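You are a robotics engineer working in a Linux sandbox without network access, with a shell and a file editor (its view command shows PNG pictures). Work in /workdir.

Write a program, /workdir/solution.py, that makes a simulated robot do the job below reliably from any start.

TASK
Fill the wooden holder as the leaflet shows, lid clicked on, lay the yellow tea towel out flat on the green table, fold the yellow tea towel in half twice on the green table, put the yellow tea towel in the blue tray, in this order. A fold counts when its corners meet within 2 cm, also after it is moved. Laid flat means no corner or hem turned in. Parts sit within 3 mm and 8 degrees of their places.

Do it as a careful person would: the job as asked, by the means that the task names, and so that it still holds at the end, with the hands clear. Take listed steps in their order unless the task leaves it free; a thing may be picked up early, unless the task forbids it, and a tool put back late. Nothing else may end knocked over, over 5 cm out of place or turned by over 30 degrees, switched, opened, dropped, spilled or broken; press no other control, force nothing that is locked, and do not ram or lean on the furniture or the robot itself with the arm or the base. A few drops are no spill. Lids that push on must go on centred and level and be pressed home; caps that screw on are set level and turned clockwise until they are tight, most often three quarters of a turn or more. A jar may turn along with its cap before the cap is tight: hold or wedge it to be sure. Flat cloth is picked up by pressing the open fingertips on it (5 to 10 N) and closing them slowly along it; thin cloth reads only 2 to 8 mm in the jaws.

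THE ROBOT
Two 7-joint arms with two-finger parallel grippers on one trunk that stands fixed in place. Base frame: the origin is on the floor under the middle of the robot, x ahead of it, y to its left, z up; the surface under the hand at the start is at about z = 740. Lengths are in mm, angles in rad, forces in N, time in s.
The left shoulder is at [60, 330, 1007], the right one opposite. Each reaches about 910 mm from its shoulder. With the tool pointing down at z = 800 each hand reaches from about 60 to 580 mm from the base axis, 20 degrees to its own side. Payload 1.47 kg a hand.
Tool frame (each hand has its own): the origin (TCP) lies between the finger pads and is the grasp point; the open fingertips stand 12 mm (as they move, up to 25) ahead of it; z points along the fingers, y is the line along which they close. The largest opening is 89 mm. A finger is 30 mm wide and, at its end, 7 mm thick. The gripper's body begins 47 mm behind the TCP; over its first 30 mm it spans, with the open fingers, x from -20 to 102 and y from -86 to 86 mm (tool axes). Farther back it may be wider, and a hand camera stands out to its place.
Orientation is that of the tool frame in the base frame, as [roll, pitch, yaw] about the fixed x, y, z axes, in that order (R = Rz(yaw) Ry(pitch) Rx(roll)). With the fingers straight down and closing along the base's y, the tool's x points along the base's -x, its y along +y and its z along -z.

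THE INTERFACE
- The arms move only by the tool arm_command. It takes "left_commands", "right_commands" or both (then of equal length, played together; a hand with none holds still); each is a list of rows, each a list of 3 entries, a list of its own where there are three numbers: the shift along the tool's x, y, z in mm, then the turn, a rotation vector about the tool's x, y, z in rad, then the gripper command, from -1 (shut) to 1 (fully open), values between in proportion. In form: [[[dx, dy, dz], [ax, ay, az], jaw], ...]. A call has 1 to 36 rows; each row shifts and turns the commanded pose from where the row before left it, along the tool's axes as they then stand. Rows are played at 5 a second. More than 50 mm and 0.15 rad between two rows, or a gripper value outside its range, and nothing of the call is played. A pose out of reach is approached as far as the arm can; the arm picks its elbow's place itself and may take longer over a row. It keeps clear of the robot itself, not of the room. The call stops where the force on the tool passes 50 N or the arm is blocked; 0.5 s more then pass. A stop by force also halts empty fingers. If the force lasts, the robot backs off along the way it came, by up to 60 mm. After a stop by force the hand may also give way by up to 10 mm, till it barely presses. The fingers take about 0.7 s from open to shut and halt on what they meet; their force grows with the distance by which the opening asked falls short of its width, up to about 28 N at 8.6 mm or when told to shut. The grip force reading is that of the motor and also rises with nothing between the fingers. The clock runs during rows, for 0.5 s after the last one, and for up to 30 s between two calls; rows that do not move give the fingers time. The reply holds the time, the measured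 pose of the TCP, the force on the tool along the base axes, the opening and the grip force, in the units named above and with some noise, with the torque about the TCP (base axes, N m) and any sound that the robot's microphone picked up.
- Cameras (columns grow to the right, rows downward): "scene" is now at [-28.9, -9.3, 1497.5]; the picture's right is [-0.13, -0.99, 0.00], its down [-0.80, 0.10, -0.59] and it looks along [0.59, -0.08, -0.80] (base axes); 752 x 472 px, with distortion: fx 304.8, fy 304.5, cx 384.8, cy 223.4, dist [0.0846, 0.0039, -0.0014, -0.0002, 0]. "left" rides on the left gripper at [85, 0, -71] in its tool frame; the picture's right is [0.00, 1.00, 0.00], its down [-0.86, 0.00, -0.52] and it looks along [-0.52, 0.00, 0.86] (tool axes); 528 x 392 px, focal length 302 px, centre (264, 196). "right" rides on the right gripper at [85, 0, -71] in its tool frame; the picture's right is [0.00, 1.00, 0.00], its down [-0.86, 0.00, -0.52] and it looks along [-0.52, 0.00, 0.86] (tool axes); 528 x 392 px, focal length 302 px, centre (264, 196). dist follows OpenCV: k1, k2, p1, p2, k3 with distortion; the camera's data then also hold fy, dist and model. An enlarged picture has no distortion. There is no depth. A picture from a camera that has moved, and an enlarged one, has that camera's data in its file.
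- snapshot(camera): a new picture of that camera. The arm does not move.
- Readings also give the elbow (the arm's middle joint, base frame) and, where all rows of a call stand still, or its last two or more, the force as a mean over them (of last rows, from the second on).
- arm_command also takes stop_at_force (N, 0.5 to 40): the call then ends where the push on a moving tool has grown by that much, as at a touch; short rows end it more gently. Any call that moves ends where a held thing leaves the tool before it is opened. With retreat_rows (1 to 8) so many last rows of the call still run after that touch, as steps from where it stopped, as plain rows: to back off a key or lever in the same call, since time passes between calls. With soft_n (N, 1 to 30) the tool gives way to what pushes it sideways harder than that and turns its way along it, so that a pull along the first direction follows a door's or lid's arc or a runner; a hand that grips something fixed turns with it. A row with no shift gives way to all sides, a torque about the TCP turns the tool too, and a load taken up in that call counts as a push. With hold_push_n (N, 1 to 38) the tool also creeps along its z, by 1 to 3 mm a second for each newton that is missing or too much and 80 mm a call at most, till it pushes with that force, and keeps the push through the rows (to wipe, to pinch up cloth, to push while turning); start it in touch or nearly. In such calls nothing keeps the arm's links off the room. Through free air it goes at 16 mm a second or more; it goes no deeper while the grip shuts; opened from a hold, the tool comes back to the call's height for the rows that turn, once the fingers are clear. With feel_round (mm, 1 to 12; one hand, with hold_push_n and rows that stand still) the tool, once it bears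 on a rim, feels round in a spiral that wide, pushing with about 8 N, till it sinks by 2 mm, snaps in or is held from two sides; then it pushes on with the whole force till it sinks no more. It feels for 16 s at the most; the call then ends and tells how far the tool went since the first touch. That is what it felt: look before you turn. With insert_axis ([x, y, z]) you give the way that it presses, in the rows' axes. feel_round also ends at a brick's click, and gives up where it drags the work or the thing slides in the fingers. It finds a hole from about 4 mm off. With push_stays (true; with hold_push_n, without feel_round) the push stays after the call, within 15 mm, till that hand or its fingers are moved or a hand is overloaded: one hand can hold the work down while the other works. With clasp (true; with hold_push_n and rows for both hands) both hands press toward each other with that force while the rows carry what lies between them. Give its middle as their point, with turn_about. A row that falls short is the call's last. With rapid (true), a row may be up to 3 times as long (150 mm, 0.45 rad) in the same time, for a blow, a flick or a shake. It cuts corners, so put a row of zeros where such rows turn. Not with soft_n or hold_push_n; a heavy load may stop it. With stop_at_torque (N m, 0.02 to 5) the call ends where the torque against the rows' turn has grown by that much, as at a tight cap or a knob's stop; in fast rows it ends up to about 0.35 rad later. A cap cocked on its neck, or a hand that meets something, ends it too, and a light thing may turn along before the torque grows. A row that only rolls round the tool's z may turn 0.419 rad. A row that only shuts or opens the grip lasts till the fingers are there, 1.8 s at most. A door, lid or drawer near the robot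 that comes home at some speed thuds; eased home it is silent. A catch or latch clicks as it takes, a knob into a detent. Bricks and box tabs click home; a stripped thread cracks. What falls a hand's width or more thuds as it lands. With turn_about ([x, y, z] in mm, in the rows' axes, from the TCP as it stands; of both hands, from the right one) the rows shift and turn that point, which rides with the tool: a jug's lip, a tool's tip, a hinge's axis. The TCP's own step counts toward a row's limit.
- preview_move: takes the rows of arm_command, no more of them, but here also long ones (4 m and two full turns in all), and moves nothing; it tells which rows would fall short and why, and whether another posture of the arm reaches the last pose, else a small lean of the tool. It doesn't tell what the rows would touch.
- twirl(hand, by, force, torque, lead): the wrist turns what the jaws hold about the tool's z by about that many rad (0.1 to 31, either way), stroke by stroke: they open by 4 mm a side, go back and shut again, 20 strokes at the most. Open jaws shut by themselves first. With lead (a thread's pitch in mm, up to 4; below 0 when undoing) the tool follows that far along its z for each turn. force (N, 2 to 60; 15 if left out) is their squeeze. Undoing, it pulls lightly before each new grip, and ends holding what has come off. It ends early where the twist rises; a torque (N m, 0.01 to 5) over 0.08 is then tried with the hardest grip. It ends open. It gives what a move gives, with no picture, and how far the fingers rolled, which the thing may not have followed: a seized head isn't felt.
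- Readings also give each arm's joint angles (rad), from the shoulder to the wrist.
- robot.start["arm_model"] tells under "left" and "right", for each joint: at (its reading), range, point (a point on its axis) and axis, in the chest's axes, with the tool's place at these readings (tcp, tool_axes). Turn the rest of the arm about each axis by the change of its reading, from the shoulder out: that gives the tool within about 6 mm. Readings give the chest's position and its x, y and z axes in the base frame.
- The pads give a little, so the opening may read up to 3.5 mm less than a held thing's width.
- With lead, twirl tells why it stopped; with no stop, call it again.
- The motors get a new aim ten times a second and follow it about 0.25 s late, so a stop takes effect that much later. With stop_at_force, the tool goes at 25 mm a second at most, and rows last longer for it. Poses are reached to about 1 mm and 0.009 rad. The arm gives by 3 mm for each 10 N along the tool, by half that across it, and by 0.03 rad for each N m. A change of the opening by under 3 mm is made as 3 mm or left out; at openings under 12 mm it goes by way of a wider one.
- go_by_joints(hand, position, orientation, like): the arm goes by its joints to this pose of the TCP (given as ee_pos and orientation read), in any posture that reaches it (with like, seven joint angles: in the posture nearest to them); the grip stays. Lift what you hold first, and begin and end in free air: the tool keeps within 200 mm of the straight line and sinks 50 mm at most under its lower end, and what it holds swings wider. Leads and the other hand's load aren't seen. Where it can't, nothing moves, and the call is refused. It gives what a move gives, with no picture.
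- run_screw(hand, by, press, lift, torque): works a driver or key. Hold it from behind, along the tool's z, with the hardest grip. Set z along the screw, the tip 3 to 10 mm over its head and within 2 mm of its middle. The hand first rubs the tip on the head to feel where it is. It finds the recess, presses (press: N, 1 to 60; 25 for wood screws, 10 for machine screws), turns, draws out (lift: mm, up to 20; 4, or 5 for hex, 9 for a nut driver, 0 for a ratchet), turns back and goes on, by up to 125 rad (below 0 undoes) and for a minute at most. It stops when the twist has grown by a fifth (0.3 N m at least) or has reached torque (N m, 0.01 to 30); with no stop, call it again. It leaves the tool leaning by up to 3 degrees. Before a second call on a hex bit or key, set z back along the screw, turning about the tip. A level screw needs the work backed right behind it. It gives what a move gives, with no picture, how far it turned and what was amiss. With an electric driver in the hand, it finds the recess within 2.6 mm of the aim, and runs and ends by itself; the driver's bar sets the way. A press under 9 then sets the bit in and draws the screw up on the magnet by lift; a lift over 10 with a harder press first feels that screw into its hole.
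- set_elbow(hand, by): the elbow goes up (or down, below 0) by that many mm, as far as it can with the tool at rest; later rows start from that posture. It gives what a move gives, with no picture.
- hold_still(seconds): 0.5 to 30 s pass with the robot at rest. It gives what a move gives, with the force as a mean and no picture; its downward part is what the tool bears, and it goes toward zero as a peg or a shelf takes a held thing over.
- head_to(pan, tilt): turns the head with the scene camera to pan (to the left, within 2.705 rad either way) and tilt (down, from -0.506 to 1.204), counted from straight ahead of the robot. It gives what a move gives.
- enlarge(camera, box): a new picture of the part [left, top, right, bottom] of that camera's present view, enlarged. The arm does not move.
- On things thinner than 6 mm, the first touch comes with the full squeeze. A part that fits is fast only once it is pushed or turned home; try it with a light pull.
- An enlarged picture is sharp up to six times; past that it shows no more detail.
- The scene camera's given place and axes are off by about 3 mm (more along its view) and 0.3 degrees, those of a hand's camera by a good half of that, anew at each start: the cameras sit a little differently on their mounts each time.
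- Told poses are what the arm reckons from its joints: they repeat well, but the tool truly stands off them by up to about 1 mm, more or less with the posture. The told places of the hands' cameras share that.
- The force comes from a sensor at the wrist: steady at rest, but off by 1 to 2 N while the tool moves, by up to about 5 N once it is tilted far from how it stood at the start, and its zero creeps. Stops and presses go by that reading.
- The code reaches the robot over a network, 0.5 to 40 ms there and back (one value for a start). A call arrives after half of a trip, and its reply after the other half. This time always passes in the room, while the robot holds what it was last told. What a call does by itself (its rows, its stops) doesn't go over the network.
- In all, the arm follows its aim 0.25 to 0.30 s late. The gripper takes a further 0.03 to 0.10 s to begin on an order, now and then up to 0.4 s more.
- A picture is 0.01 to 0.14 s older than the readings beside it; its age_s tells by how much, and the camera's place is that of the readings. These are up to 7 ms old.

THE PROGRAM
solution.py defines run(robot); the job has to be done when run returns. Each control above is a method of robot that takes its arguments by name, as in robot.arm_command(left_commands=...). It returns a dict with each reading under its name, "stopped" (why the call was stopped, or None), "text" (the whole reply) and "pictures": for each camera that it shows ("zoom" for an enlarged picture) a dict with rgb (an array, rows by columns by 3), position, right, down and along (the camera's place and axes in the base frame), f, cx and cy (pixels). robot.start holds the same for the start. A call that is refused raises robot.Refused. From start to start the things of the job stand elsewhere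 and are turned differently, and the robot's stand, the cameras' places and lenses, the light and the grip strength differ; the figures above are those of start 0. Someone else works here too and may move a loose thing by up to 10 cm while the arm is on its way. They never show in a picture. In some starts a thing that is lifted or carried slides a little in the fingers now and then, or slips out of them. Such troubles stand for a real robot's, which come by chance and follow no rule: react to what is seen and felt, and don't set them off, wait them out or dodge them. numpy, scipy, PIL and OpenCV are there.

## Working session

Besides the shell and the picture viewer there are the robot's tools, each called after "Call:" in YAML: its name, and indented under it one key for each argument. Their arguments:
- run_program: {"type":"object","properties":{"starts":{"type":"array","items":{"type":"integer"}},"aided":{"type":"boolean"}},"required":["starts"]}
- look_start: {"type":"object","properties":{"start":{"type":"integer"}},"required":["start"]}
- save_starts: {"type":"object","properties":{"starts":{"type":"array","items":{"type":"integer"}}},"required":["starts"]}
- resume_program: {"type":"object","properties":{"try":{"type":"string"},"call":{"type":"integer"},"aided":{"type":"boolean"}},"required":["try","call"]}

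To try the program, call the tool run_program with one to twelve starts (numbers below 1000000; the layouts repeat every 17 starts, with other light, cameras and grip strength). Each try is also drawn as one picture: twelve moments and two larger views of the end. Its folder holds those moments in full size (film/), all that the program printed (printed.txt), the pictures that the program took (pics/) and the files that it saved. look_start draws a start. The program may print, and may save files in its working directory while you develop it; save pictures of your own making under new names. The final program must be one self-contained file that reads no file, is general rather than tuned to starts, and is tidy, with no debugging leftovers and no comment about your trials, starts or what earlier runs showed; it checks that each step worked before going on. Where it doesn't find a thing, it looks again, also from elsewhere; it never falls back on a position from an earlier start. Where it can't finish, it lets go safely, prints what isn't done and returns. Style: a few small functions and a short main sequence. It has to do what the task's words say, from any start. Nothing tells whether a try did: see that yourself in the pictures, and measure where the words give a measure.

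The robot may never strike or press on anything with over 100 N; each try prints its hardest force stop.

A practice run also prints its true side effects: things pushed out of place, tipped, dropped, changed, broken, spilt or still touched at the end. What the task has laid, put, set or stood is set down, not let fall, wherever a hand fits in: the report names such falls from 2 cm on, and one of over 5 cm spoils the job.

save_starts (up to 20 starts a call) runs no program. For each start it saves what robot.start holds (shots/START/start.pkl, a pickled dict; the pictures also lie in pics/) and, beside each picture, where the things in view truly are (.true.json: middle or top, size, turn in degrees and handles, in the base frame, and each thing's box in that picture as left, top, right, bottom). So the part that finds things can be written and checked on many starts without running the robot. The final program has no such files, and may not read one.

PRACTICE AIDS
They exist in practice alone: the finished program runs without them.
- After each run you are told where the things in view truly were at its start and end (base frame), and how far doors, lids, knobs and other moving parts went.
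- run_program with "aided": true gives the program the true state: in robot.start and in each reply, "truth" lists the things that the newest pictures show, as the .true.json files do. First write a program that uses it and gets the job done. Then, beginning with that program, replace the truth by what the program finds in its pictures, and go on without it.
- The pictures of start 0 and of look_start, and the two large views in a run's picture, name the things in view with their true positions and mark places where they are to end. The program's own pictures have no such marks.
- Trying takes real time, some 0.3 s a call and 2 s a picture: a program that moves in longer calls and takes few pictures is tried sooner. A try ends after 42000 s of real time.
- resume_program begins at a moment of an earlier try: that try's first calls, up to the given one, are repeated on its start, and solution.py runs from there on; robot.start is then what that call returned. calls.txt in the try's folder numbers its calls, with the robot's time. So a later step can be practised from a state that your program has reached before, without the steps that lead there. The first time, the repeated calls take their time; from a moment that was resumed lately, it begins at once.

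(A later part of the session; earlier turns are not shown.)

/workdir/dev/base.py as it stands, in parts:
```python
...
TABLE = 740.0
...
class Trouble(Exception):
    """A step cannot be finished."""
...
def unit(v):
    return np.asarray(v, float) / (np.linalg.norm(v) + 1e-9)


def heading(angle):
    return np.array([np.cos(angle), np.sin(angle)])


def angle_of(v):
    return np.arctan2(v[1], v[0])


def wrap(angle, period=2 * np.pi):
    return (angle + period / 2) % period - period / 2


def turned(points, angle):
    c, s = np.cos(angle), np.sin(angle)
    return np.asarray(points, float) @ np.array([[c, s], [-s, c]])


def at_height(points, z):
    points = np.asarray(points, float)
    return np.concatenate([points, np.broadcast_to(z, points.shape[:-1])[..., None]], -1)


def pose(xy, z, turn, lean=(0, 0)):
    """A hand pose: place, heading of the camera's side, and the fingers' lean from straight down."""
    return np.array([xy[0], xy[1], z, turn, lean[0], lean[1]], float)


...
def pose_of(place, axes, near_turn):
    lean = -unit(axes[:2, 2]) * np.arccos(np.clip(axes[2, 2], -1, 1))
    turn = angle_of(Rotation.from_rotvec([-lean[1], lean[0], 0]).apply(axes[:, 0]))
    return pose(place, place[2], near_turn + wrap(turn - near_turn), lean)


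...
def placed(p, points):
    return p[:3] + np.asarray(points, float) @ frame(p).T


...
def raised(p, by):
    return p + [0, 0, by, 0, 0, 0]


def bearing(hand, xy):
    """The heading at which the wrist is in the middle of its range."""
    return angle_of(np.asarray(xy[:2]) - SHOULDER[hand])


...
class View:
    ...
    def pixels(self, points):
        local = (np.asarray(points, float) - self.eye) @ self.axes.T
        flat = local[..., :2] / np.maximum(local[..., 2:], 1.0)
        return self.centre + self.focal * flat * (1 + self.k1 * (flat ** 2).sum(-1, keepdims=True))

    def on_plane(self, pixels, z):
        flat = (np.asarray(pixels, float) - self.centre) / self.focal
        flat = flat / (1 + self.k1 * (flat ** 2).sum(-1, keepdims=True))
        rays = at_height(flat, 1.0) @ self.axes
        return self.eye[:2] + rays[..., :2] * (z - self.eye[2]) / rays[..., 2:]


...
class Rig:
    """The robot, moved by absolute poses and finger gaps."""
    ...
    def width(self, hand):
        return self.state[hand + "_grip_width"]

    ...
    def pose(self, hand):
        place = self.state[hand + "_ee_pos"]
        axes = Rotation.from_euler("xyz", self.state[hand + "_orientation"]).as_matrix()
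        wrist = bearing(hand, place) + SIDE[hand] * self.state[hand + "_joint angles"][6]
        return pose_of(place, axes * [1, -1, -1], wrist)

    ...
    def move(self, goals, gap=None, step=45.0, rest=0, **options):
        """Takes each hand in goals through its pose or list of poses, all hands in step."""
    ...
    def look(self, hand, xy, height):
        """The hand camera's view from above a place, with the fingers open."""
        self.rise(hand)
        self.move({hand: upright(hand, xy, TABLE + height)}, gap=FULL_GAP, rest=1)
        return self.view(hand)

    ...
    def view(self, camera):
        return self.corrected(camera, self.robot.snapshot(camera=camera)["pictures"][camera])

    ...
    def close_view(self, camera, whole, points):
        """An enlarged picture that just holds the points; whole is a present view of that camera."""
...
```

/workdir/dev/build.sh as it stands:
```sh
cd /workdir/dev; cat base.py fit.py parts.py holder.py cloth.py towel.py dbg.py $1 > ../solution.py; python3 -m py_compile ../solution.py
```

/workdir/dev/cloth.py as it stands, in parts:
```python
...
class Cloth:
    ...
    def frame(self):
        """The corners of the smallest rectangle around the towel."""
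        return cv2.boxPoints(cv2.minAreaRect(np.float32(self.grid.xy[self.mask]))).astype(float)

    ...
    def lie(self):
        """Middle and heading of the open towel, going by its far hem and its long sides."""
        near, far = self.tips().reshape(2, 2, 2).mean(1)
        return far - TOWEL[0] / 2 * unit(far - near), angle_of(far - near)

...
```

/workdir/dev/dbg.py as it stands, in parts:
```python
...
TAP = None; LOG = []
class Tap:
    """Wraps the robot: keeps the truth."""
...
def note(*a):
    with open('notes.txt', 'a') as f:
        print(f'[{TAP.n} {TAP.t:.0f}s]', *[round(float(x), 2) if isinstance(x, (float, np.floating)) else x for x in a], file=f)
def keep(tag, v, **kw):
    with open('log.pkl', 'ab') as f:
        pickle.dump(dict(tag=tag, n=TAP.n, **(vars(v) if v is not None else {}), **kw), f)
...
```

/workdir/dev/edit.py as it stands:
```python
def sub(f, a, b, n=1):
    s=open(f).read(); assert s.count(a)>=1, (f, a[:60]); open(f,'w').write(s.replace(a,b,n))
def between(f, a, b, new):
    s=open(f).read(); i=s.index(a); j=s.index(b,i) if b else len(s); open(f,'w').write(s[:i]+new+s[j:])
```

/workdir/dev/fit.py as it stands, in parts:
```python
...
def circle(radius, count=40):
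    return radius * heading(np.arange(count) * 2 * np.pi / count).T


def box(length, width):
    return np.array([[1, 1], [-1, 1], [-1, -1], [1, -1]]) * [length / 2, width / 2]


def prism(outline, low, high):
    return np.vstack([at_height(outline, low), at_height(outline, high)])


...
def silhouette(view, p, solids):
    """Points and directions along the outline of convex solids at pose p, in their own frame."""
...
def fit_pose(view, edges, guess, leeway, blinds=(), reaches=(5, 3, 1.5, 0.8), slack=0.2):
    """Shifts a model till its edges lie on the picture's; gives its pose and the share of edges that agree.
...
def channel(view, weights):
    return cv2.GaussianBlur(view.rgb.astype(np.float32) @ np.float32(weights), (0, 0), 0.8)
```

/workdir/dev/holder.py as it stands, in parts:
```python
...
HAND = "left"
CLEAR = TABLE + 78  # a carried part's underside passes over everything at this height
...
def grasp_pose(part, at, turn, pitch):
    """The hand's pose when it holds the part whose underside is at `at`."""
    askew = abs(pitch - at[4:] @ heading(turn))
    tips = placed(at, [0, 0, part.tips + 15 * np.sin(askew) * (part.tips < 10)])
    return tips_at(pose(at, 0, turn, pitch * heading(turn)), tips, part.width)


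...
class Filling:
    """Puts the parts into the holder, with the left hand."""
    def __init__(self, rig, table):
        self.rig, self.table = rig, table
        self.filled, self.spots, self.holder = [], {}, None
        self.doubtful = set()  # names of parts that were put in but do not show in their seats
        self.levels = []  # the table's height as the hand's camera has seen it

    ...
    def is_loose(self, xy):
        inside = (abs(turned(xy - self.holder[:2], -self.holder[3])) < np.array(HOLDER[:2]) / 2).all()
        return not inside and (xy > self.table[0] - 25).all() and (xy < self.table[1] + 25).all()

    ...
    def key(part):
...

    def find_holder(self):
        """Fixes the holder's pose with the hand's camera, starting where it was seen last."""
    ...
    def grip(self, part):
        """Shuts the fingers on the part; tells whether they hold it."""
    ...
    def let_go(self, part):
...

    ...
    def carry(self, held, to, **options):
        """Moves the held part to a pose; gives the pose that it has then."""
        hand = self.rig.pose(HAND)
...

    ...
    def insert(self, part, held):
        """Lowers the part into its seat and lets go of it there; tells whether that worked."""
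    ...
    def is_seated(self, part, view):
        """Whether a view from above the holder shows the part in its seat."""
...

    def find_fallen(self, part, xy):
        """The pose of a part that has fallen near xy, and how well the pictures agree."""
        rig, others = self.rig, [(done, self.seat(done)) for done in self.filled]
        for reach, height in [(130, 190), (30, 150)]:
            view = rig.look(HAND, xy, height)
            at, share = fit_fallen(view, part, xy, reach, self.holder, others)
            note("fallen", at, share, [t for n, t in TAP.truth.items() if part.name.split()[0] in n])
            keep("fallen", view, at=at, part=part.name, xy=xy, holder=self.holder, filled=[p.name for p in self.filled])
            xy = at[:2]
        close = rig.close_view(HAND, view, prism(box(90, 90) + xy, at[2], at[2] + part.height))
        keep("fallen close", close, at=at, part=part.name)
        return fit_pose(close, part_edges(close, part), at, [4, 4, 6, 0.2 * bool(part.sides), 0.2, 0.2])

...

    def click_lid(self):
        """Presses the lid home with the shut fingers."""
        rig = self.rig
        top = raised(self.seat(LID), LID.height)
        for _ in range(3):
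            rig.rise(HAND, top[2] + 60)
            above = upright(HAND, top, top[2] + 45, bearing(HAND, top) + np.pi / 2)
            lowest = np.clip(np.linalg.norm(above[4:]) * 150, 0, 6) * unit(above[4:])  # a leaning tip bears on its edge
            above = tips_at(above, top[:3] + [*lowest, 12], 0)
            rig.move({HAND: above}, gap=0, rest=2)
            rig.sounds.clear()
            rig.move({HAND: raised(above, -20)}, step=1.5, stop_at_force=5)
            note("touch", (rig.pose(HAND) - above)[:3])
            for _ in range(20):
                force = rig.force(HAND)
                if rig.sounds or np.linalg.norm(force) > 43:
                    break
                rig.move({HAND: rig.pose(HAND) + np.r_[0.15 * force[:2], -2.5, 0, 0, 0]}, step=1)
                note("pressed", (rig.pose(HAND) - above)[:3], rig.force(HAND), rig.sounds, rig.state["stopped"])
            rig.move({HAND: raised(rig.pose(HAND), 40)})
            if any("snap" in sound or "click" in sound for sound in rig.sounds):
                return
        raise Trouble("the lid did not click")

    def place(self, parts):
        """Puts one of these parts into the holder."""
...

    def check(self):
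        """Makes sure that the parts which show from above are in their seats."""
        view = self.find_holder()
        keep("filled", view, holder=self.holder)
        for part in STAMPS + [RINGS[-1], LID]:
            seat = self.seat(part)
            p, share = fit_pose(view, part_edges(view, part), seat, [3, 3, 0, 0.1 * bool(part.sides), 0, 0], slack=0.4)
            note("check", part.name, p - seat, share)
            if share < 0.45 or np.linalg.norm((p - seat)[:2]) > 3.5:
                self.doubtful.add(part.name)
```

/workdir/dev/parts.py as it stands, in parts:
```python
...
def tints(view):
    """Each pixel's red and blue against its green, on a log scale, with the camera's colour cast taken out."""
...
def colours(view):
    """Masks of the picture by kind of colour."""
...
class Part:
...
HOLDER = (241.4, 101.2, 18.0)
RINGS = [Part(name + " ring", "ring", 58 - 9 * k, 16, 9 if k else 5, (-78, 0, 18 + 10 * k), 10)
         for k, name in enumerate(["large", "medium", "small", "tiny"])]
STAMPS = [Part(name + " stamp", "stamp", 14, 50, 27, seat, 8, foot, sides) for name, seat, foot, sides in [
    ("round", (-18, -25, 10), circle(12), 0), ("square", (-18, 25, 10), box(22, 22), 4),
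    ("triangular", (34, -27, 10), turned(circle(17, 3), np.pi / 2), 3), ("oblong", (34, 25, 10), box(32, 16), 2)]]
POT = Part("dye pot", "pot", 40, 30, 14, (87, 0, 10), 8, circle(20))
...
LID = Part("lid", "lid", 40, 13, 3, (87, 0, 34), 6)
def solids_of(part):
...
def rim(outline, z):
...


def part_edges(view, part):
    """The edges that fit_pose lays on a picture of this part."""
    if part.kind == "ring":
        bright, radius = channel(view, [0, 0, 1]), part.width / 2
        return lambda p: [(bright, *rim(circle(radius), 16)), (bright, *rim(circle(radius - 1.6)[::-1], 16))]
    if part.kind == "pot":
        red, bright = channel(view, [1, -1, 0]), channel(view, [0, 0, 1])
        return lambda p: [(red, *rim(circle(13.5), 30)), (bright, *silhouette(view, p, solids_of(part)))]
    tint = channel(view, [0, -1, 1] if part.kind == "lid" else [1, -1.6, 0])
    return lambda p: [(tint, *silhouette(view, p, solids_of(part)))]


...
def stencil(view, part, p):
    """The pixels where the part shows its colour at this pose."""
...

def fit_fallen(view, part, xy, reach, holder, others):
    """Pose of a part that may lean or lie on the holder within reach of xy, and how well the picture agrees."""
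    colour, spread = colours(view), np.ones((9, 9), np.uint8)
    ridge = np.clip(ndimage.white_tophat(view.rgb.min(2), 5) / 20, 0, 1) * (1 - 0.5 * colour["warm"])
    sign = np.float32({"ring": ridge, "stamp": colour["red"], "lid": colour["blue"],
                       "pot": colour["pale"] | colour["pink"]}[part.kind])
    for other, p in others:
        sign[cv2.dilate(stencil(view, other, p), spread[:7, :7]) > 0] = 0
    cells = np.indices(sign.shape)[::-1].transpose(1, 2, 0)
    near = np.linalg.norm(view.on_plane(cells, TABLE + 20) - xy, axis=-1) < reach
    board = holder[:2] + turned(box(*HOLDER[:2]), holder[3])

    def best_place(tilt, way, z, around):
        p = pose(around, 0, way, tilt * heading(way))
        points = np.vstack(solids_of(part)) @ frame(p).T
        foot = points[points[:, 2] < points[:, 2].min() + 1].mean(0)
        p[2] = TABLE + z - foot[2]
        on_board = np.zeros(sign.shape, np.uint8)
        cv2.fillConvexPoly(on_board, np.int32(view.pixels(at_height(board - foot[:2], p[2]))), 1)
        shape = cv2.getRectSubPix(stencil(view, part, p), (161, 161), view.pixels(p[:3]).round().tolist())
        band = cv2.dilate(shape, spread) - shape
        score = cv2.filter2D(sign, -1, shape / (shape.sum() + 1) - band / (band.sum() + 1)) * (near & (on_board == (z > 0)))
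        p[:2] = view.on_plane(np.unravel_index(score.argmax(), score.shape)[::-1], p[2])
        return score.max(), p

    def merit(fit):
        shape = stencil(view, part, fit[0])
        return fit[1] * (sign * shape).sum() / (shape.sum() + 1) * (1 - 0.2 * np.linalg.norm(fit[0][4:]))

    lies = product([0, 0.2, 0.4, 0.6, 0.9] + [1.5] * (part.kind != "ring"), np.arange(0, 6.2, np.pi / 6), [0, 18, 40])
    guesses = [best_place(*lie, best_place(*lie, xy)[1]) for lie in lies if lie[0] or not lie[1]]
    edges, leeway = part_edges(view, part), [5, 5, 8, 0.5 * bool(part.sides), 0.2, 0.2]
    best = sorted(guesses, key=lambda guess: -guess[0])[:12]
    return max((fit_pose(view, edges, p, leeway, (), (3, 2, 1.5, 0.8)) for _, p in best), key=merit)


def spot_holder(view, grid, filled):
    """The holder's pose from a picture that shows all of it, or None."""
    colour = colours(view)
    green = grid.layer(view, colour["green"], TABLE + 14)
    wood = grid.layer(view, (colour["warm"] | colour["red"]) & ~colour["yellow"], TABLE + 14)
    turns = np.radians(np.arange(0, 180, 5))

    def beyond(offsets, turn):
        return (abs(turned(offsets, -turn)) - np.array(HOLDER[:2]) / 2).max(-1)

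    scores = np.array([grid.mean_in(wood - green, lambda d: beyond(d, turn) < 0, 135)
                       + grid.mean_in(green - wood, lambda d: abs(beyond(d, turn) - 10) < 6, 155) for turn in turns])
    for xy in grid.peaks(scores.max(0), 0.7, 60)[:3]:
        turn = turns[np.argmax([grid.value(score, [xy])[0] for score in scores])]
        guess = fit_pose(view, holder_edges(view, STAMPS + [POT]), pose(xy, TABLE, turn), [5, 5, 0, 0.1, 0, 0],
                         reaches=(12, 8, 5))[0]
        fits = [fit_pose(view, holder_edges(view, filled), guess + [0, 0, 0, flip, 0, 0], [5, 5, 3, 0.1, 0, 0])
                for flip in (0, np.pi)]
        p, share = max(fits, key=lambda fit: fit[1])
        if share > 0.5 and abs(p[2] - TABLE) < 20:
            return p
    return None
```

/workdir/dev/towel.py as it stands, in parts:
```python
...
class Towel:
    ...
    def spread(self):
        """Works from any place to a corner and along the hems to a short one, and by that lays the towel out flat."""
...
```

```bash
cd /workdir/dev; cp parts.py parts0.py; cp holder.py holder1.py; cp towel.py towel9.py; cp cloth.py cloth5.py; python3 - <<'EOF'
from edit import *
f='parts.py'
sub(f,'''def part_edges(view, part):''','''def is_lying(p):
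    return np.linalg.norm(p[4:]) > 1.2


def part_edges(view, part):''')
sub(f,'''        bright, radius = channel(view, [0, 0, 1]), part.width / 2
        return lambda p: [(bright, *rim(circle(radius), 16)), (bright, *rim(circle(radius - 1.6)[::-1], 16))]
''','''        bright, grey, radius = channel(view, [0, 0, 1]), 80 * tints(view)[0], part.width / 2
        top = [(bright, *rim(circle(radius), 16)), (bright, *rim(circle(radius - 1.6)[::-1], 16))]
        return lambda p: [(grey, *silhouette(view, p, solids_of(part)))] if is_lying(p) else top
''')
sub(f,'''    if part.kind == "ring":
        top = at_height(circle(part.width / 2 - 0.8), part.height)''','''    if part.kind == "ring" and not is_lying(p):
        top = at_height(circle(part.width / 2 - 0.8), part.height)''')
between(f,'''    sign = np.float32({"ring": ridge''','''    board = holder[:2]''','''    solid = {"stamp": colour["red"], "lid": colour["blue"]}.get(part.kind, colour["pale"] | colour["pink"] & (part is POT))
    signs = np.float32([ridge if part.kind == "ring" else solid, solid])  # as it stands, and as it lies
    for other, p in others:
        signs[:, cv2.dilate(stencil(view, other, p), spread[:7, :7]) > 0] = 0
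    cells = np.indices(solid.shape)[::-1].transpose(1, 2, 0)
    near = np.linalg.norm(view.on_plane(cells, TABLE + 20) - xy, axis=-1) < reach
''')
sub(f,"on_board = np.zeros(sign.shape, np.uint8)","sign, on_board = signs[int(is_lying(p))], np.zeros(solid.shape, np.uint8)")
between(f,'''    def merit(fit):''','''    guesses = ''','''    def merit(fit):
        p, share = fit
        lowest, colours_seen = placed(p, np.vstack(solids_of(part)))[:, 2].min(), signs[int(is_lying(p))][stencil(view, part, p) > 0]
        return share * colours_seen.sum() / (len(colours_seen) + 1) * (1 - 0.2 * np.linalg.norm(p[4:])) * (lowest > TABLE - 15)

    lies = product([0, 0.2, 0.4, 0.6, 0.9, np.pi / 2], np.arange(0, 6.2, np.pi / 6), [0, 18, 40])
''')
EOF
python3 m32.py
```

```text
009_start2 74 tiny ring miss [ 2. -2.  5.] [-0.02 -0.01] 0.54 3.6
009_start2 76 tiny ring miss [-0. -3.  1.] [-0.05  0.02] 0.82 3.8
009_start9 249 dye pot miss [ 1.  1. -2.] [-0.01  0.01] 0.83 4.2
009_start9 251 dye pot miss [ 1.  1. -2.] [-0.    0.01] 0.87 4.0
010_start6 38 medium ring miss [1. 1. 1.] [0.03 0.01] 0.61 3.6
010_start6 40 medium ring miss [ 1.  1. -0.] [-0.01 -0.  ] 0.71 3.7
010_start6 197 lid miss [-1.  1. -4.] [ 0.04 -0.03] 0.84 3.7
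010_start6 199 lid miss [ 0.  1. -3.] [-0.09  0.03] 0.97 3.7
010_start6 211 lid miss [-0.  2. -3.] [-0.17  0.05] 1.0 3.9
010_start6 213 lid miss [-1.  1. -4.] [-0.12  0.01] 0.95 4.0
010_start7 19 large ring miss [-2.  1. -2.] [-0.01  0.  ] 0.63 3.8
010_start7 21 large ring miss [-2.  1. -2.] [-0.02 -0.  ] 0.86 3.8
026_start17 55 small ring miss [ 2. -0.  6.] [-0.02 -0.01] 0.5 3.8
026_start17 57 small ring miss [ 2. -0.  3.] [-0.02 -0.  ] 0.5 3.7
026_start21 55 small ring miss [-2. -2.  3.] [-0.02 -0.01] 0.5 3.6
026_start21 57 small ring miss [-2. -3.  2.] [-0.02 -0.01] 0.52 3.7
026_start22 19 large ring miss [ 3. -1.  6.] [-0.01 -0.01] 0.5 3.6
026_start22 21 large ring miss [ 2. -1.  5.] [-0.02 -0.  ] 0.51 3.5
026_start33 74 tiny ring miss [ 5. -1. 10.] [-0.06  0.02] 0.5 3.7
026_start33 76 tiny ring miss [ 2. -1.  4.] [0.11 0.04] 0.57 3.5
029_start41 38 medium ring miss [-3. -2. -1.] [0.01 0.03] 0.68 3.6
029_start41 40 medium ring miss [-3. -3. -1.] [-0.01 -0.01] 0.88 3.5
029_start46 73 tiny ring miss [3. 3. 5.] [-0.02 -0.01] 0.5 3.5
029_start46 75 tiny ring miss [2. 1. 2.] [-0.02  0.01] 0.5 3.4
033_start55 74 tiny ring miss [1. 0. 5.] [-0.03 -0.02] 0.5 3.4
033_start55 76 tiny ring miss [-1. -0.  2.] [-0.06 -0.01] 0.52 3.6
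033_start59 220 dye pot miss [-4. -3. -7.] [-0.05  0.02] 0.75 3.8
033_start59 222 dye pot miss [-2. -3. -2.] [-0.12  0.02] 0.74 3.8
033_start62 186 oblong stamp miss [-2.  1. -3.] [-0. -0.] 1.0 3.7
033_start62 188 oblong stamp miss [-1.  1. -1.] [-0. -0.] 1.0 3.5
034_start69 84 tiny ring miss [ 3. -1.  6.] [-0.03 -0.02] 0.5 3.5
034_start69 86 tiny ring miss [ 2. -1.  3.] [-0.02 -0.01] 0.5 3.5
034_start69 194 dye pot miss [-1. -1. -6.] [ 0.02 -0.01] 0.68 4.0
034_start69 196 dye pot miss [-1. -1. -5.] [0.01 0.02] 0.67 3.7
034_start71 41 medium ring miss [ 89. 125.   5.] [-0.03 -1.32] 0.47 3.5
034_start71 43 medium ring miss [8. 2. 0.] [-1.5  -0.25] 0.35 3.6
034_start78 73 tiny ring miss [2. 0. 4.] [-0.02  0.03] 0.5 3.3
034_start78 75 tiny ring miss [2. 2. 2.] [-0.02  0.  ] 0.5 3.4
034_start80 20 large ring miss [-0.  1.  0.] [-0.01 -0.01] 0.53 3.4
034_start80 22 large ring miss [-1.  1. -2.] [-0.03 -0.04] 0.81 3.3
035_start71 6 medium ring miss [ 95. 126.   3.] [-0.02 -1.29] 0.42 3.4
035_start71 8 medium ring miss [ 0.  2. -2.] [0.57 0.03] 0.52 3.6
035_start71 17 medium ring miss [-0.  2. -2.] [0.56 0.03] 0.49 3.5
035_start71 19 medium ring miss [-0.  2. -1.] [0.59 0.03] 0.56 3.7
035_start71 28 medium ring miss [-0.  2. -3.] [0.57 0.04] 0.54 3.6
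035_start71 30 medium ring miss [ 1.  2. -1.] [0.58 0.03] 0.52 3.5
035_start71 39 medium ring miss [-2.  2. -4.] [0.53 0.03] 0.49 3.3
035_start71 41 medium ring miss [-1.  1. -2.] [0.56 0.03] 0.56 3.4
036_start80 3 large ring miss [-1.  1.  1.] [-0.01 -0.01] 0.55 3.4
036_start80 5 large ring miss [-1.  0. -2.] [-0.05 -0.02] 0.88 3.5
037_start71 6 medium ring miss [-1.  4.  2.] [-0.01 -0.01] 0.51 3.5
037_start71 8 medium ring miss [-1.  2.  1.] [-0.01  0.01] 0.78 3.4
038_start71 5 medium ring miss [-4.  3. -7.] [-1.42  0.32] 0.56 3.3
038_start71 7 medium ring miss [11. 18.  0.] [-0.82 -1.35] 0.26 3.5
038_start71 15 medium ring miss [181. -35. -17.] [-1.78  0.09] 0.69 3.4
038_start71 17 medium ring miss [ 16. -18. -19.] [-0.31  0.02] 0.38 3.3
038_start71 20 medium ring miss [181. -33. -17.] [-1.78  0.08] 0.59 3.3
038_start71 22 medium ring miss [ 20. -18. -17.] [-0.24  0.07] 0.34 3.4
038_start71 25 medium ring miss [185.  10. -12.] [ 1.35 -0.75] 0.22 3.4
038_start71 27 medium ring miss [  9. -25. -11.] [-0.19 -0.36] 0.37 3.1
039_start100 37 medium ring miss [ 2. -1.  5.] [ 0.03 -0.01] 0.55 3.3
039_start100 39 medium ring miss [ 2. -1.  3.] [-0.02 -0.  ] 0.52 3.4
039_start100 183 tiny ring miss [ 3. -2.  7.] [-0.03  0.  ] 0.5 3.2
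039_start100 185 tiny ring miss [ 2. -2.  5.] [-0.02  0.  ] 0.54 3.4
039_start85 37 medium ring miss [0. 0. 6.] [-0.02  0.01] 0.5 3.4
039_start85 39 medium ring miss [-1.  0.  3.] [0.01 0.01] 0.54 3.6
042_start102 251 oblong stamp miss [ 1.  2. -2.] [-0.  0.] 1.0 3.7
042_start102 253 oblong stamp miss [ 1.  2. -2.] [ 0. -0.] 1.0 3.5
042_start111 38 medium ring miss [ -5.  -8. -12.] [ 0.83 -1.28] 0.31 3.5
042_start111 40 medium ring miss [-1. -2.  1.] [-1.39  0.83] 0.8 3.3
042_start112 20 large ring miss [4. 1. 2.] [ 0.43 -0.01] 0.51 3.3
042_start112 22 large ring miss [3. 1. 1.] [0.44 0.01] 0.61 3.4
042_start115 73 tiny ring miss [ 1. -1.  5.] [-0.02  0.01] 0.5 3.4
042_start115 75 tiny ring miss [ 1. -1.  3.] [-0.02  0.02] 0.5 3.3
```

View /workdir/view/m.png

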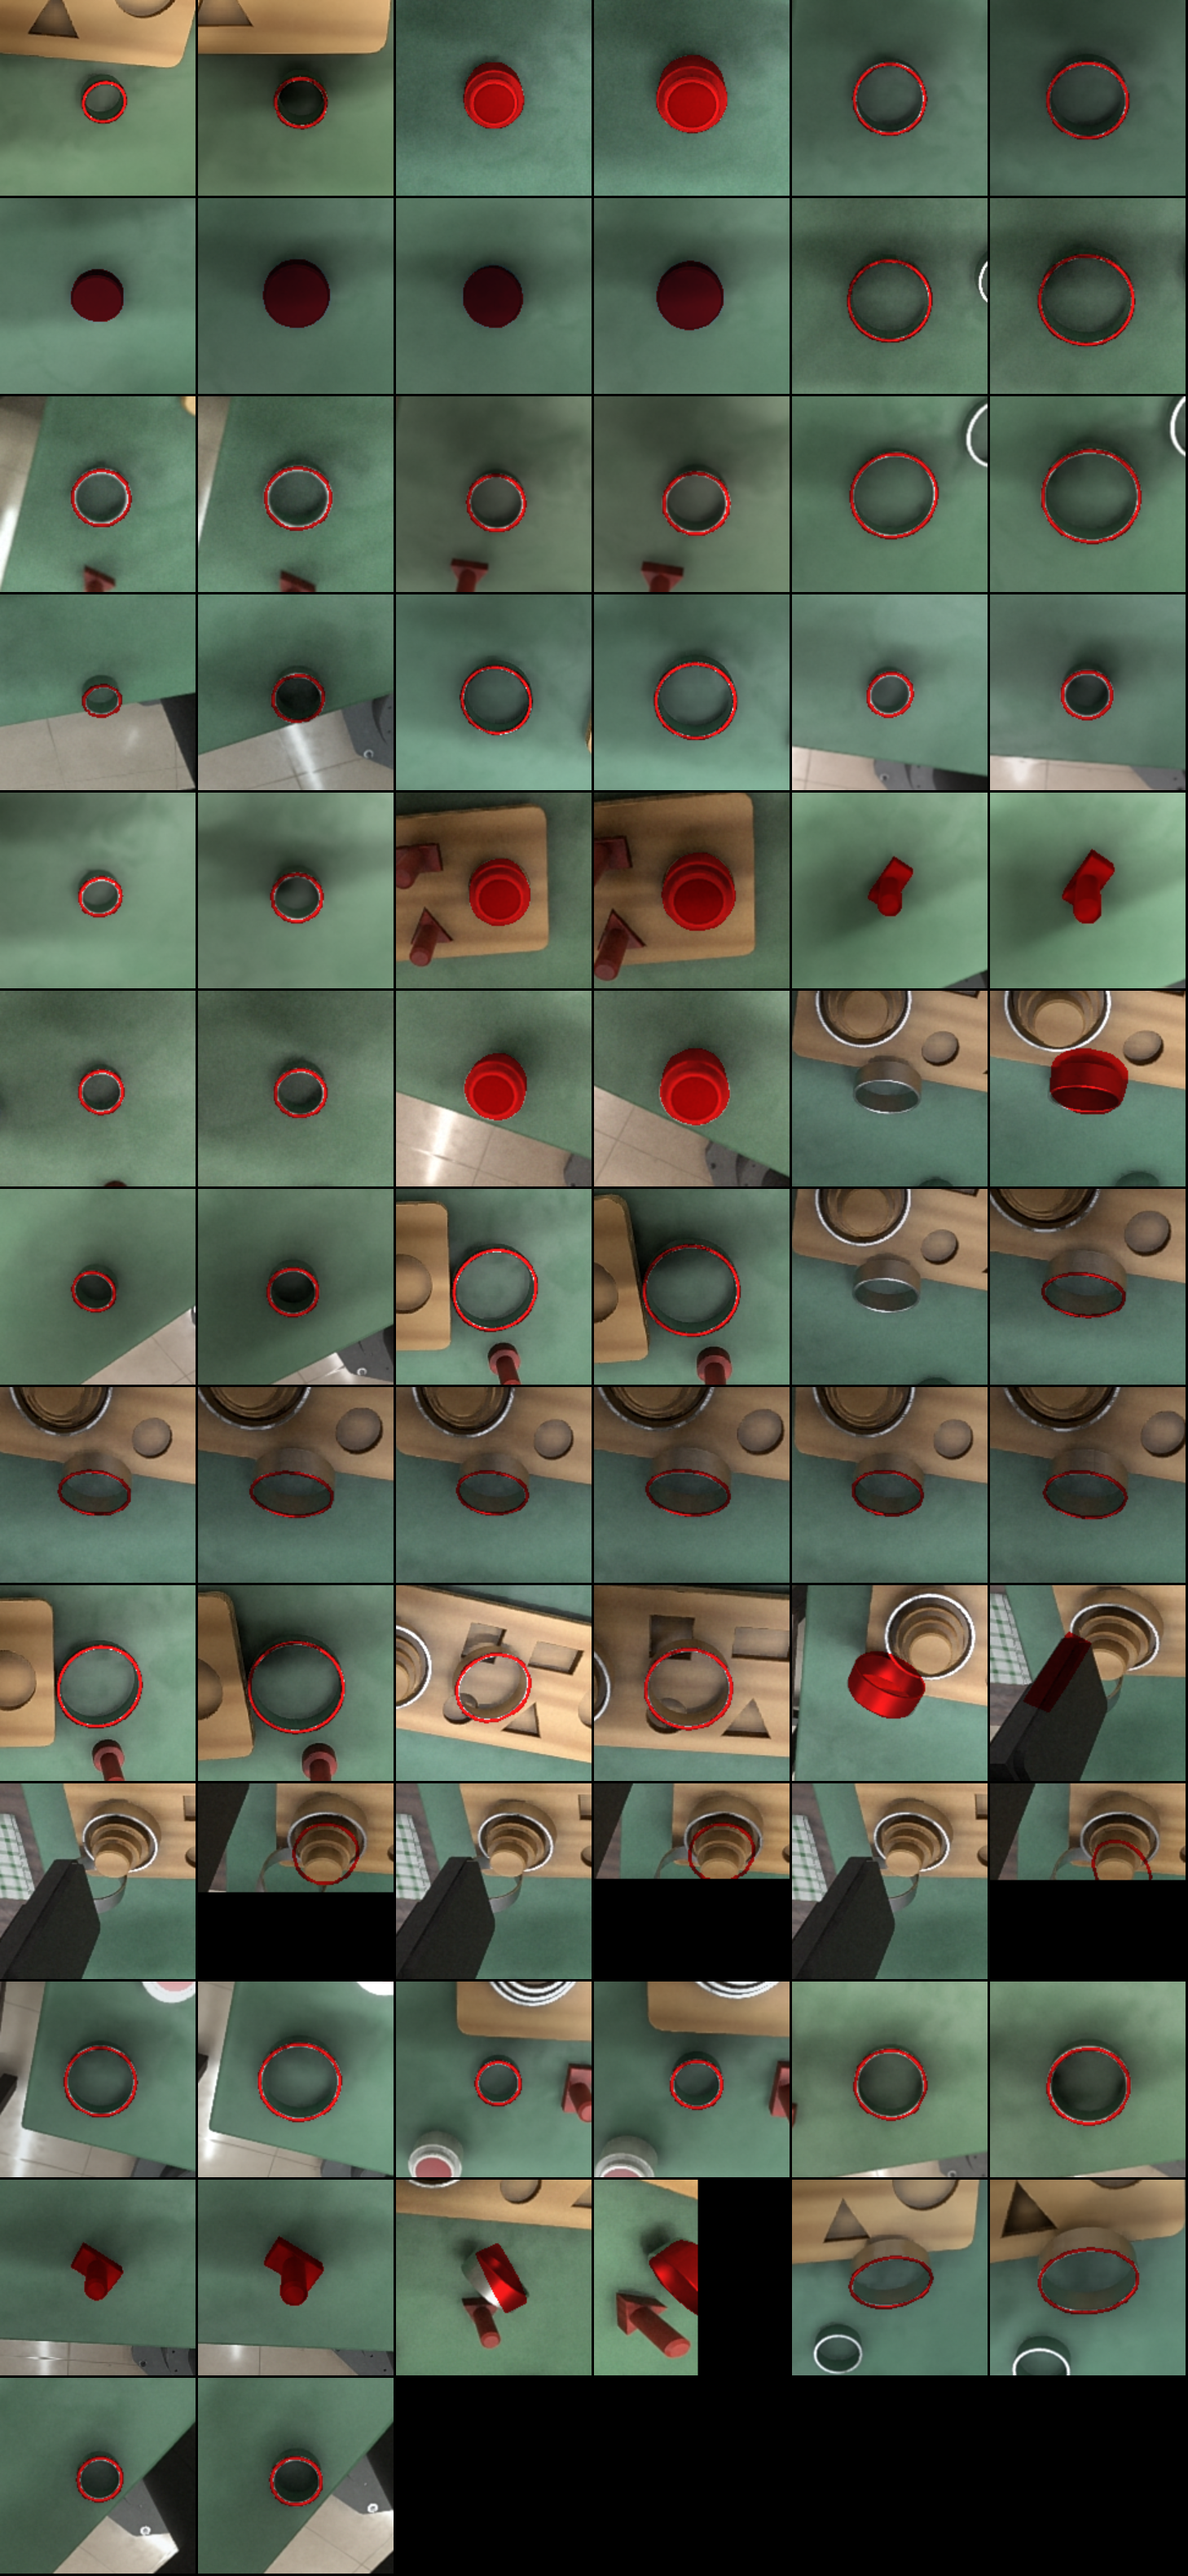

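```bash
cd /workdir/dev; python3 - <<'EOF'
from edit import *
f='parts.py'
between(f,'def fit_fallen','def spot_holder','''def fit_fallen(view, part, xy, reach, holder, others, lying):
    """Pose of a part that stands, leans or else lies within reach of xy, and how well the picture agrees."""
    colour, spread = colours(view), np.ones((9, 9), np.uint8)
    ridge = np.clip(ndimage.white_tophat(view.rgb.min(2), 5) / 20, 0, 1) * (1 - 0.5 * colour["warm"])
    pale = colour["pale"] & (view.rgb.max(2) > 60)
    sign = np.float32({"ring": pale if lying else ridge, "stamp": colour["red"], "lid": colour["blue"],
                       "pot": pale | colour["pink"]}[part.kind])
    for other, p in others:
        sign[cv2.dilate(stencil(view, other, p), spread[:7, :7]) > 0] = 0
    cells = np.indices(sign.shape)[::-1].transpose(1, 2, 0)
    near = np.linalg.norm(view.on_plane(cells, TABLE + 20) - xy, axis=-1) < reach
    board = holder[:2] + turned(box(*HOLDER[:2]), holder[3])

    def best_place(tilt, way, z, around):
        p = pose(around, 0, way, tilt * heading(way))
        points = np.vstack(solids_of(part)) @ frame(p).T
        foot = points[points[:, 2] < points[:, 2].min() + 1].mean(0)
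        p[2] = TABLE + z - foot[2]
        on_board = np.zeros(sign.shape, np.uint8)
        cv2.fillConvexPoly(on_board, np.int32(view.pixels(at_height(board - foot[:2], p[2]))), 1)
        shape = cv2.getRectSubPix(stencil(view, part, p), (161, 161), view.pixels(p[:3]).round().tolist())
        band = cv2.dilate(shape, spread) - shape
        score = cv2.filter2D(sign, -1, shape / (shape.sum() + 1) - band / (band.sum() + 1)) * (near & (on_board == (z > 0)))
        p[:2] = view.on_plane(np.unravel_index(score.argmax(), score.shape)[::-1], p[2])
        return score.max(), p

    def merit(fit):
        shape = stencil(view, part, fit[0])
        return fit[1] * (sign * shape).sum() / (shape.sum() + 1) * (1 - 0.2 * np.linalg.norm(fit[0][4:]))

    lies = product([np.pi / 2] if lying else [0, 0.2, 0.4, 0.6, 0.9], np.arange(0, 6.2, np.pi / (6 + 6 * lying)), [0, 18, 40])
    guesses = [best_place(*lie, best_place(*lie, xy)[1]) for lie in lies if lie[0] or not lie[1]]
    edges, leeway = part_edges(view, part), [5, 5, 8, 0.5 * bool(part.sides), 0.2, 0.2]
    fits = [fit_pose(view, edges, p, leeway, (), (3, 2, 1.5, 0.8)) for _, p in sorted(guesses, key=lambda g: -g[0])[:12]]
    return max(((p, share * (p[2] > TABLE - 15)) for p, share in fits), key=merit)


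''')
f='holder.py'
between(f,'    def find_fallen','    def click_lid','''    def find_fallen(self, part, xy, lying):
        """The pose of a part that has fallen near xy, and how well the pictures agree."""
        rig, others = self.rig, [(done, self.seat(done)) for done in self.filled]
        for reach, height in [(130, 190), (30, 150)]:
            view = rig.look(HAND, xy, height)
            at, share = fit_fallen(view, part, xy, reach, self.holder, others, lying)
            note("fallen", at, share, [t for n, t in TAP.truth.items() if part.name.split()[0] in n])
            keep("fallen", view, at=at, part=part.name, xy=xy, holder=self.holder, filled=[p.name for p in self.filled])
            xy = at[:2]
        close = rig.close_view(HAND, view, prism(box(90, 90) + xy, at[2], at[2] + part.height))
        keep("fallen close", close, at=at, part=part.name)
        at, share = fit_pose(close, part_edges(close, part), at, [4, 4, 6, 0.2 * bool(part.sides), 0.2, 0.2], slack=0.2 + lying)
        return at, share * (at[2] > TABLE - 15)

    def stand_up(self, part, at, home):
        """Takes a part that leans, lies or is on the holder back to its old place; tells whether the fingers got it."""
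        rig, turn, tilt = self.rig, bearing(HAND, at), np.linalg.norm(at[4:])
        if part.kind == "ring" and is_lying(at) and at[4:] @ heading(turn) > 0:  # either side may be its top
            at = pose_of(placed(at, [0, 0, part.height]), frame(at) * [1, -1, -1], 0)
        if tilt > 0.15:
            turn += wrap(angle_of(-at[4:]) - turn, np.pi * (1 + is_lying(at)))
        pitch = np.clip(at[4:] @ heading(turn), -0.35 * (part.kind != "ring" or not is_lying(at)), 0.8)
        grasp = grasp_pose(part, at, turn, pitch)
        rig.move({HAND: raised(grasp, 70)}, gap=part.width + 18, rest=1)
        rig.move({HAND: raised(grasp, -3)}, step=5, stop_at_force=6)
        if not self.grip(part):
            return False
        held = self.carry(at, raised(at, max(CLEAR + 10 - at[2], 40)), step=20)
        level = pose(home, CLEAR, at[3], is_lying(at) * (tilt + pitch - 0.9) * unit(at[4:]))  # the rest it tips by itself
        held = self.carry(self.carry(held, level, step=20), raised(level, TABLE + 35 - CLEAR), step=20)
        self.carry(held, raised(level, TABLE - 5 - CLEAR), step=3, stop_at_force=4)
        self.let_go(part)
        return True

    def recover(self, part, home):
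        """Sees where a part has fallen, and stands it up if need be; tells whether it has fallen into its seat."""
        xy = self.rig.pose(HAND)[:2]
        note("SLIPPED", self.rig.width(HAND), xy, self.rig.state["stopped"])
        if np.linalg.norm(xy - self.seat(part)[:2]) < 60 and self.is_seated(part, self.find_holder()):
            return True
        for aside, lying in product([(0, 0), (-70, 0), (-30, -70), (-30, 70)], (False, True)):
            at, share = self.find_fallen(part, xy + aside, lying)
            note("   fallen close", at, share)
            if share < 0.5:
                continue
            xy = at[:2]
            if np.linalg.norm(at[4:]) < 0.2 and self.is_loose(xy):
                break
            if self.stand_up(part, at, home):
                xy = home[:2]
                break
            if np.linalg.norm(xy - self.seat(part)[:2]) < 60 and self.is_seated(part, self.find_holder()):
                return True
        self.spots[self.key(part)].insert(0, xy)
        return False

''')
between(f,'    def check(self)',None,'''    def shows(self, part, view):
        seat = self.seat(part)
        p, share = fit_pose(view, part_edges(view, part), seat, [3, 3, 0, 0.1 * bool(part.sides), 0, 0], slack=0.4)
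        note("check", part.name, p - seat, share)
        return share > 0.45 and np.linalg.norm((p - seat)[:2]) < 3.5

    def check(self):
        """Makes sure that the parts which show from above are in their seats."""
        view = self.find_holder()
        keep("filled", view, holder=self.holder)
        for part in STAMPS + [RINGS[-1], LID]:
            if not (self.shows(part, view) or self.is_seated(part, view)):
                raise Trouble(f"the {part.name} does not sit in its place")
''')
sub(f,'''        self.doubtful = set()  # names of parts that were put in but do not show in their seats
''','')
EOF
grep -h "fallen close" /workdir/runs/*/notes.txt | awk '{print $NF}' | sort -n | tr '\n' ' '
cat > e20.py <<'EOF'
def run(robot):
    robot = Tap(robot); rig = Rig(robot)
    f = Filling(rig, (np.array([425., -590.]), np.array([1100, 590.])))
    f.holder = pose((759.7, 285.3), 740, 4.70)
    f.levels = [740]; f.filled = RINGS[:1]; part = RINGS[1]; f.spots = {part.name: []}
    note(f.recover(part, pose((517.8, 405.6), 740, 0)))
    f.place([part])
    note('placed', f.is_seated(part, f.find_holder()))
EOF
sh build.sh e20.py
```

```text
0.19 0.24 0.25 0.33 0.76 0.79 0.8 0.8 0.85 0.86 0.92 0.96 0.97 0.99 1.0 1.0 1.0 
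```

Call:
resume_program:
  try: "042_start111"
  call: 35
  aided: true

```text
start 111: the program ran to its end; ended at 106 s after 42 calls; force stops 0; side effects: none; picture: runs/049_start111/film.png
truly, at the start (base frame, mm): wooden holder middle [761.0, 284.0, 769.0], turned -91.0 degrees; large pastry ring middle [627.0, 208.0, 748.0], turned -57.0 degrees; medium pastry ring middle [519.0, 405.0, 748.0], turned 91.0 degrees; small pastry ring middle [566.0, 86.0, 748.0], turned 103.0 degrees; tiny pastry ring middle [548.0, 252.0, 748.0], turned 161.0 degrees; round cake stamp middle [507.0, 479.0, 765.0], turned -123.0 degrees; square cake stamp middle [448.0, 356.0, 765.0], turned 57.0 degrees; triangular cake stamp middle [667.0, 336.0, 765.0], turned -136.0 degrees; oblong cake stamp middle [586.0, 393.0, 765.0], turned 99.0 degrees; dye pot middle [662.0, 474.0, 755.0], turned -25.0 degrees; dye pot lid middle [487.0, 265.0, 746.0], turned -109.0 degrees; yellow tea towel middle [717.0, -80.0, 760.0], its own corners [[635.0, -123.0, 741.0], [722.0, -200.0, 752.0], [864.0, -25.0, 741.0], [720.0, 72.0, 741.0]], 28% lying open; green table top [765.0, -50.0, 740.0], turned -90.0 degrees; tray top [605.0, -466.0, 744.0], turned -91.0 degrees
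truly, at the end (base frame, mm): wooden holder middle [760.0, 284.0, 769.0], turned -91.0 degrees; large pastry ring middle [762.0, 362.0, 766.0], turned -42.0 degrees; medium pastry ring middle [761.0, 363.0, 776.0], turned 173.0 degrees; small pastry ring middle [566.0, 86.0, 748.0], turned 103.0 degrees; tiny pastry ring middle [548.0, 252.0, 748.0], turned 161.0 degrees; round cake stamp middle [507.0, 479.0, 765.0], turned -123.0 degrees; square cake stamp middle [448.0, 356.0, 765.0], turned 57.0 degrees; triangular cake stamp middle [638.0, 314.0, 765.0], turned -24.0 degrees; oblong cake stamp middle [586.0, 393.0, 765.0], turned 99.0 degrees; dye pot middle [662.0, 474.0, 755.0], turned -25.0 degrees; dye pot lid middle [487.0, 265.0, 746.0], turned -109.0 degrees; yellow tea towel middle [717.0, -80.0, 760.0], its own corners [[635.0, -123.0, 741.0], [722.0, -200.0, 752.0], [864.0, -25.0, 741.0], [720.0, 72.0, 741.0]], 28% lying open; green table top [765.0, -50.0, 740.0], turned -90.0 degrees; tray top [605.0, -466.0, 744.0], turned -91.0 degrees; holder leaflet middle [979.0, 206.0, 873.0], turned -85.0 degrees; blue tray middle [605.0, -466.0, 752.0], turned -91.0 degrees
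```

```bash
cd /workdir/runs; sed -e "s/'size.*'tilt'/tilt/" 049_start111/notes.txt | cut -c1-200
```

```text
[0 47s] SLIPPED 38.4 [695.6 375.1] stopped in row 10 (left hand): the held thing left the tool; the commanded pose is now the measured one
[3 50s] fallen [658.24 479.55 736.13   5.76   0.16  -0.15] 0.29 [{'name': 'medium pastry ring', 'centre': [672.0, 309.0, 765.0], tilt: 90, 'foot_top_z': [731.0, 799.0]}]
[5 54s] fallen [664.15 469.58 742.21   5.76   0.34  -0.05] 0.3 [{'name': 'medium pastry ring', 'centre': [672.0, 309.0, 765.0], tilt: 90, 'foot_top_z': [731.0, 799.0]}]
[6 54s]    fallen close [662.83 473.57 740.26   5.76   0.25   0.21] 0.25
[8 59s] fallen [654.19 307.58 745.88   2.62  -1.23   0.82] 0.61 [{'name': 'medium pastry ring', 'centre': [672.0, 309.0, 765.0], tilt: 90, 'foot_top_z': [731.0, 799.0]}]
[10 62s] fallen [660.36 314.64 754.67   2.36  -1.28   0.82] 0.66 [{'name': 'medium pastry ring', 'centre': [672.0, 309.0, 765.0], tilt: 90, 'foot_top_z': [731.0, 799.0]}]
[11 62s]    fallen close [660.19 314.79 754.39   2.36  -1.32   0.79] 0.66
[20 81s] False
[24 85s] inspect medium ring [511.61 408.98 740.19   0.  ] 1.0
[26 87s] pregrasp [-0.22  0.25  0.    0.  ] 0.84 [0.17 0.04 0.01]
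[33 95s]    free fit [ 0.59 -0.34  0.7   0.   -1.56  1.14] 0.57
[33 95s] compare part [-0.13 -0.41  0.01  0.   -2.15  0.69] 0.49 holder [-0.63  0.13  0.09 -0.05] 0.88
[37 102s] down [-0.9  -0.04] [-0.56 -0.21 -0.25] [0.4 0.2 0.8] 48.7 stopped in row 11 (left hand): the force on the tool changed
[41 106s] holder [759.07 285.43 740.09   4.7    0.     0.  ] [758.33 284.76 740.45   4.7    0.     0.  ]
[42 106s] seated? medium ring [-0.71  0.41  0.6   0.   -0.01  0.  ] 0.85
[42 106s] placed True
```

```bash
cd /workdir/dev; ls -t | head -8; diff towel.py towel9.py | head; diff cloth.py cloth5.py | head; ls /workdir/runs | tail -3
```

```text
e20.py
holder.py
parts.py
cloth5.py
towel9.py
holder1.py
parts0.py
m39.py
047_start104
048_start104
049_start111
```

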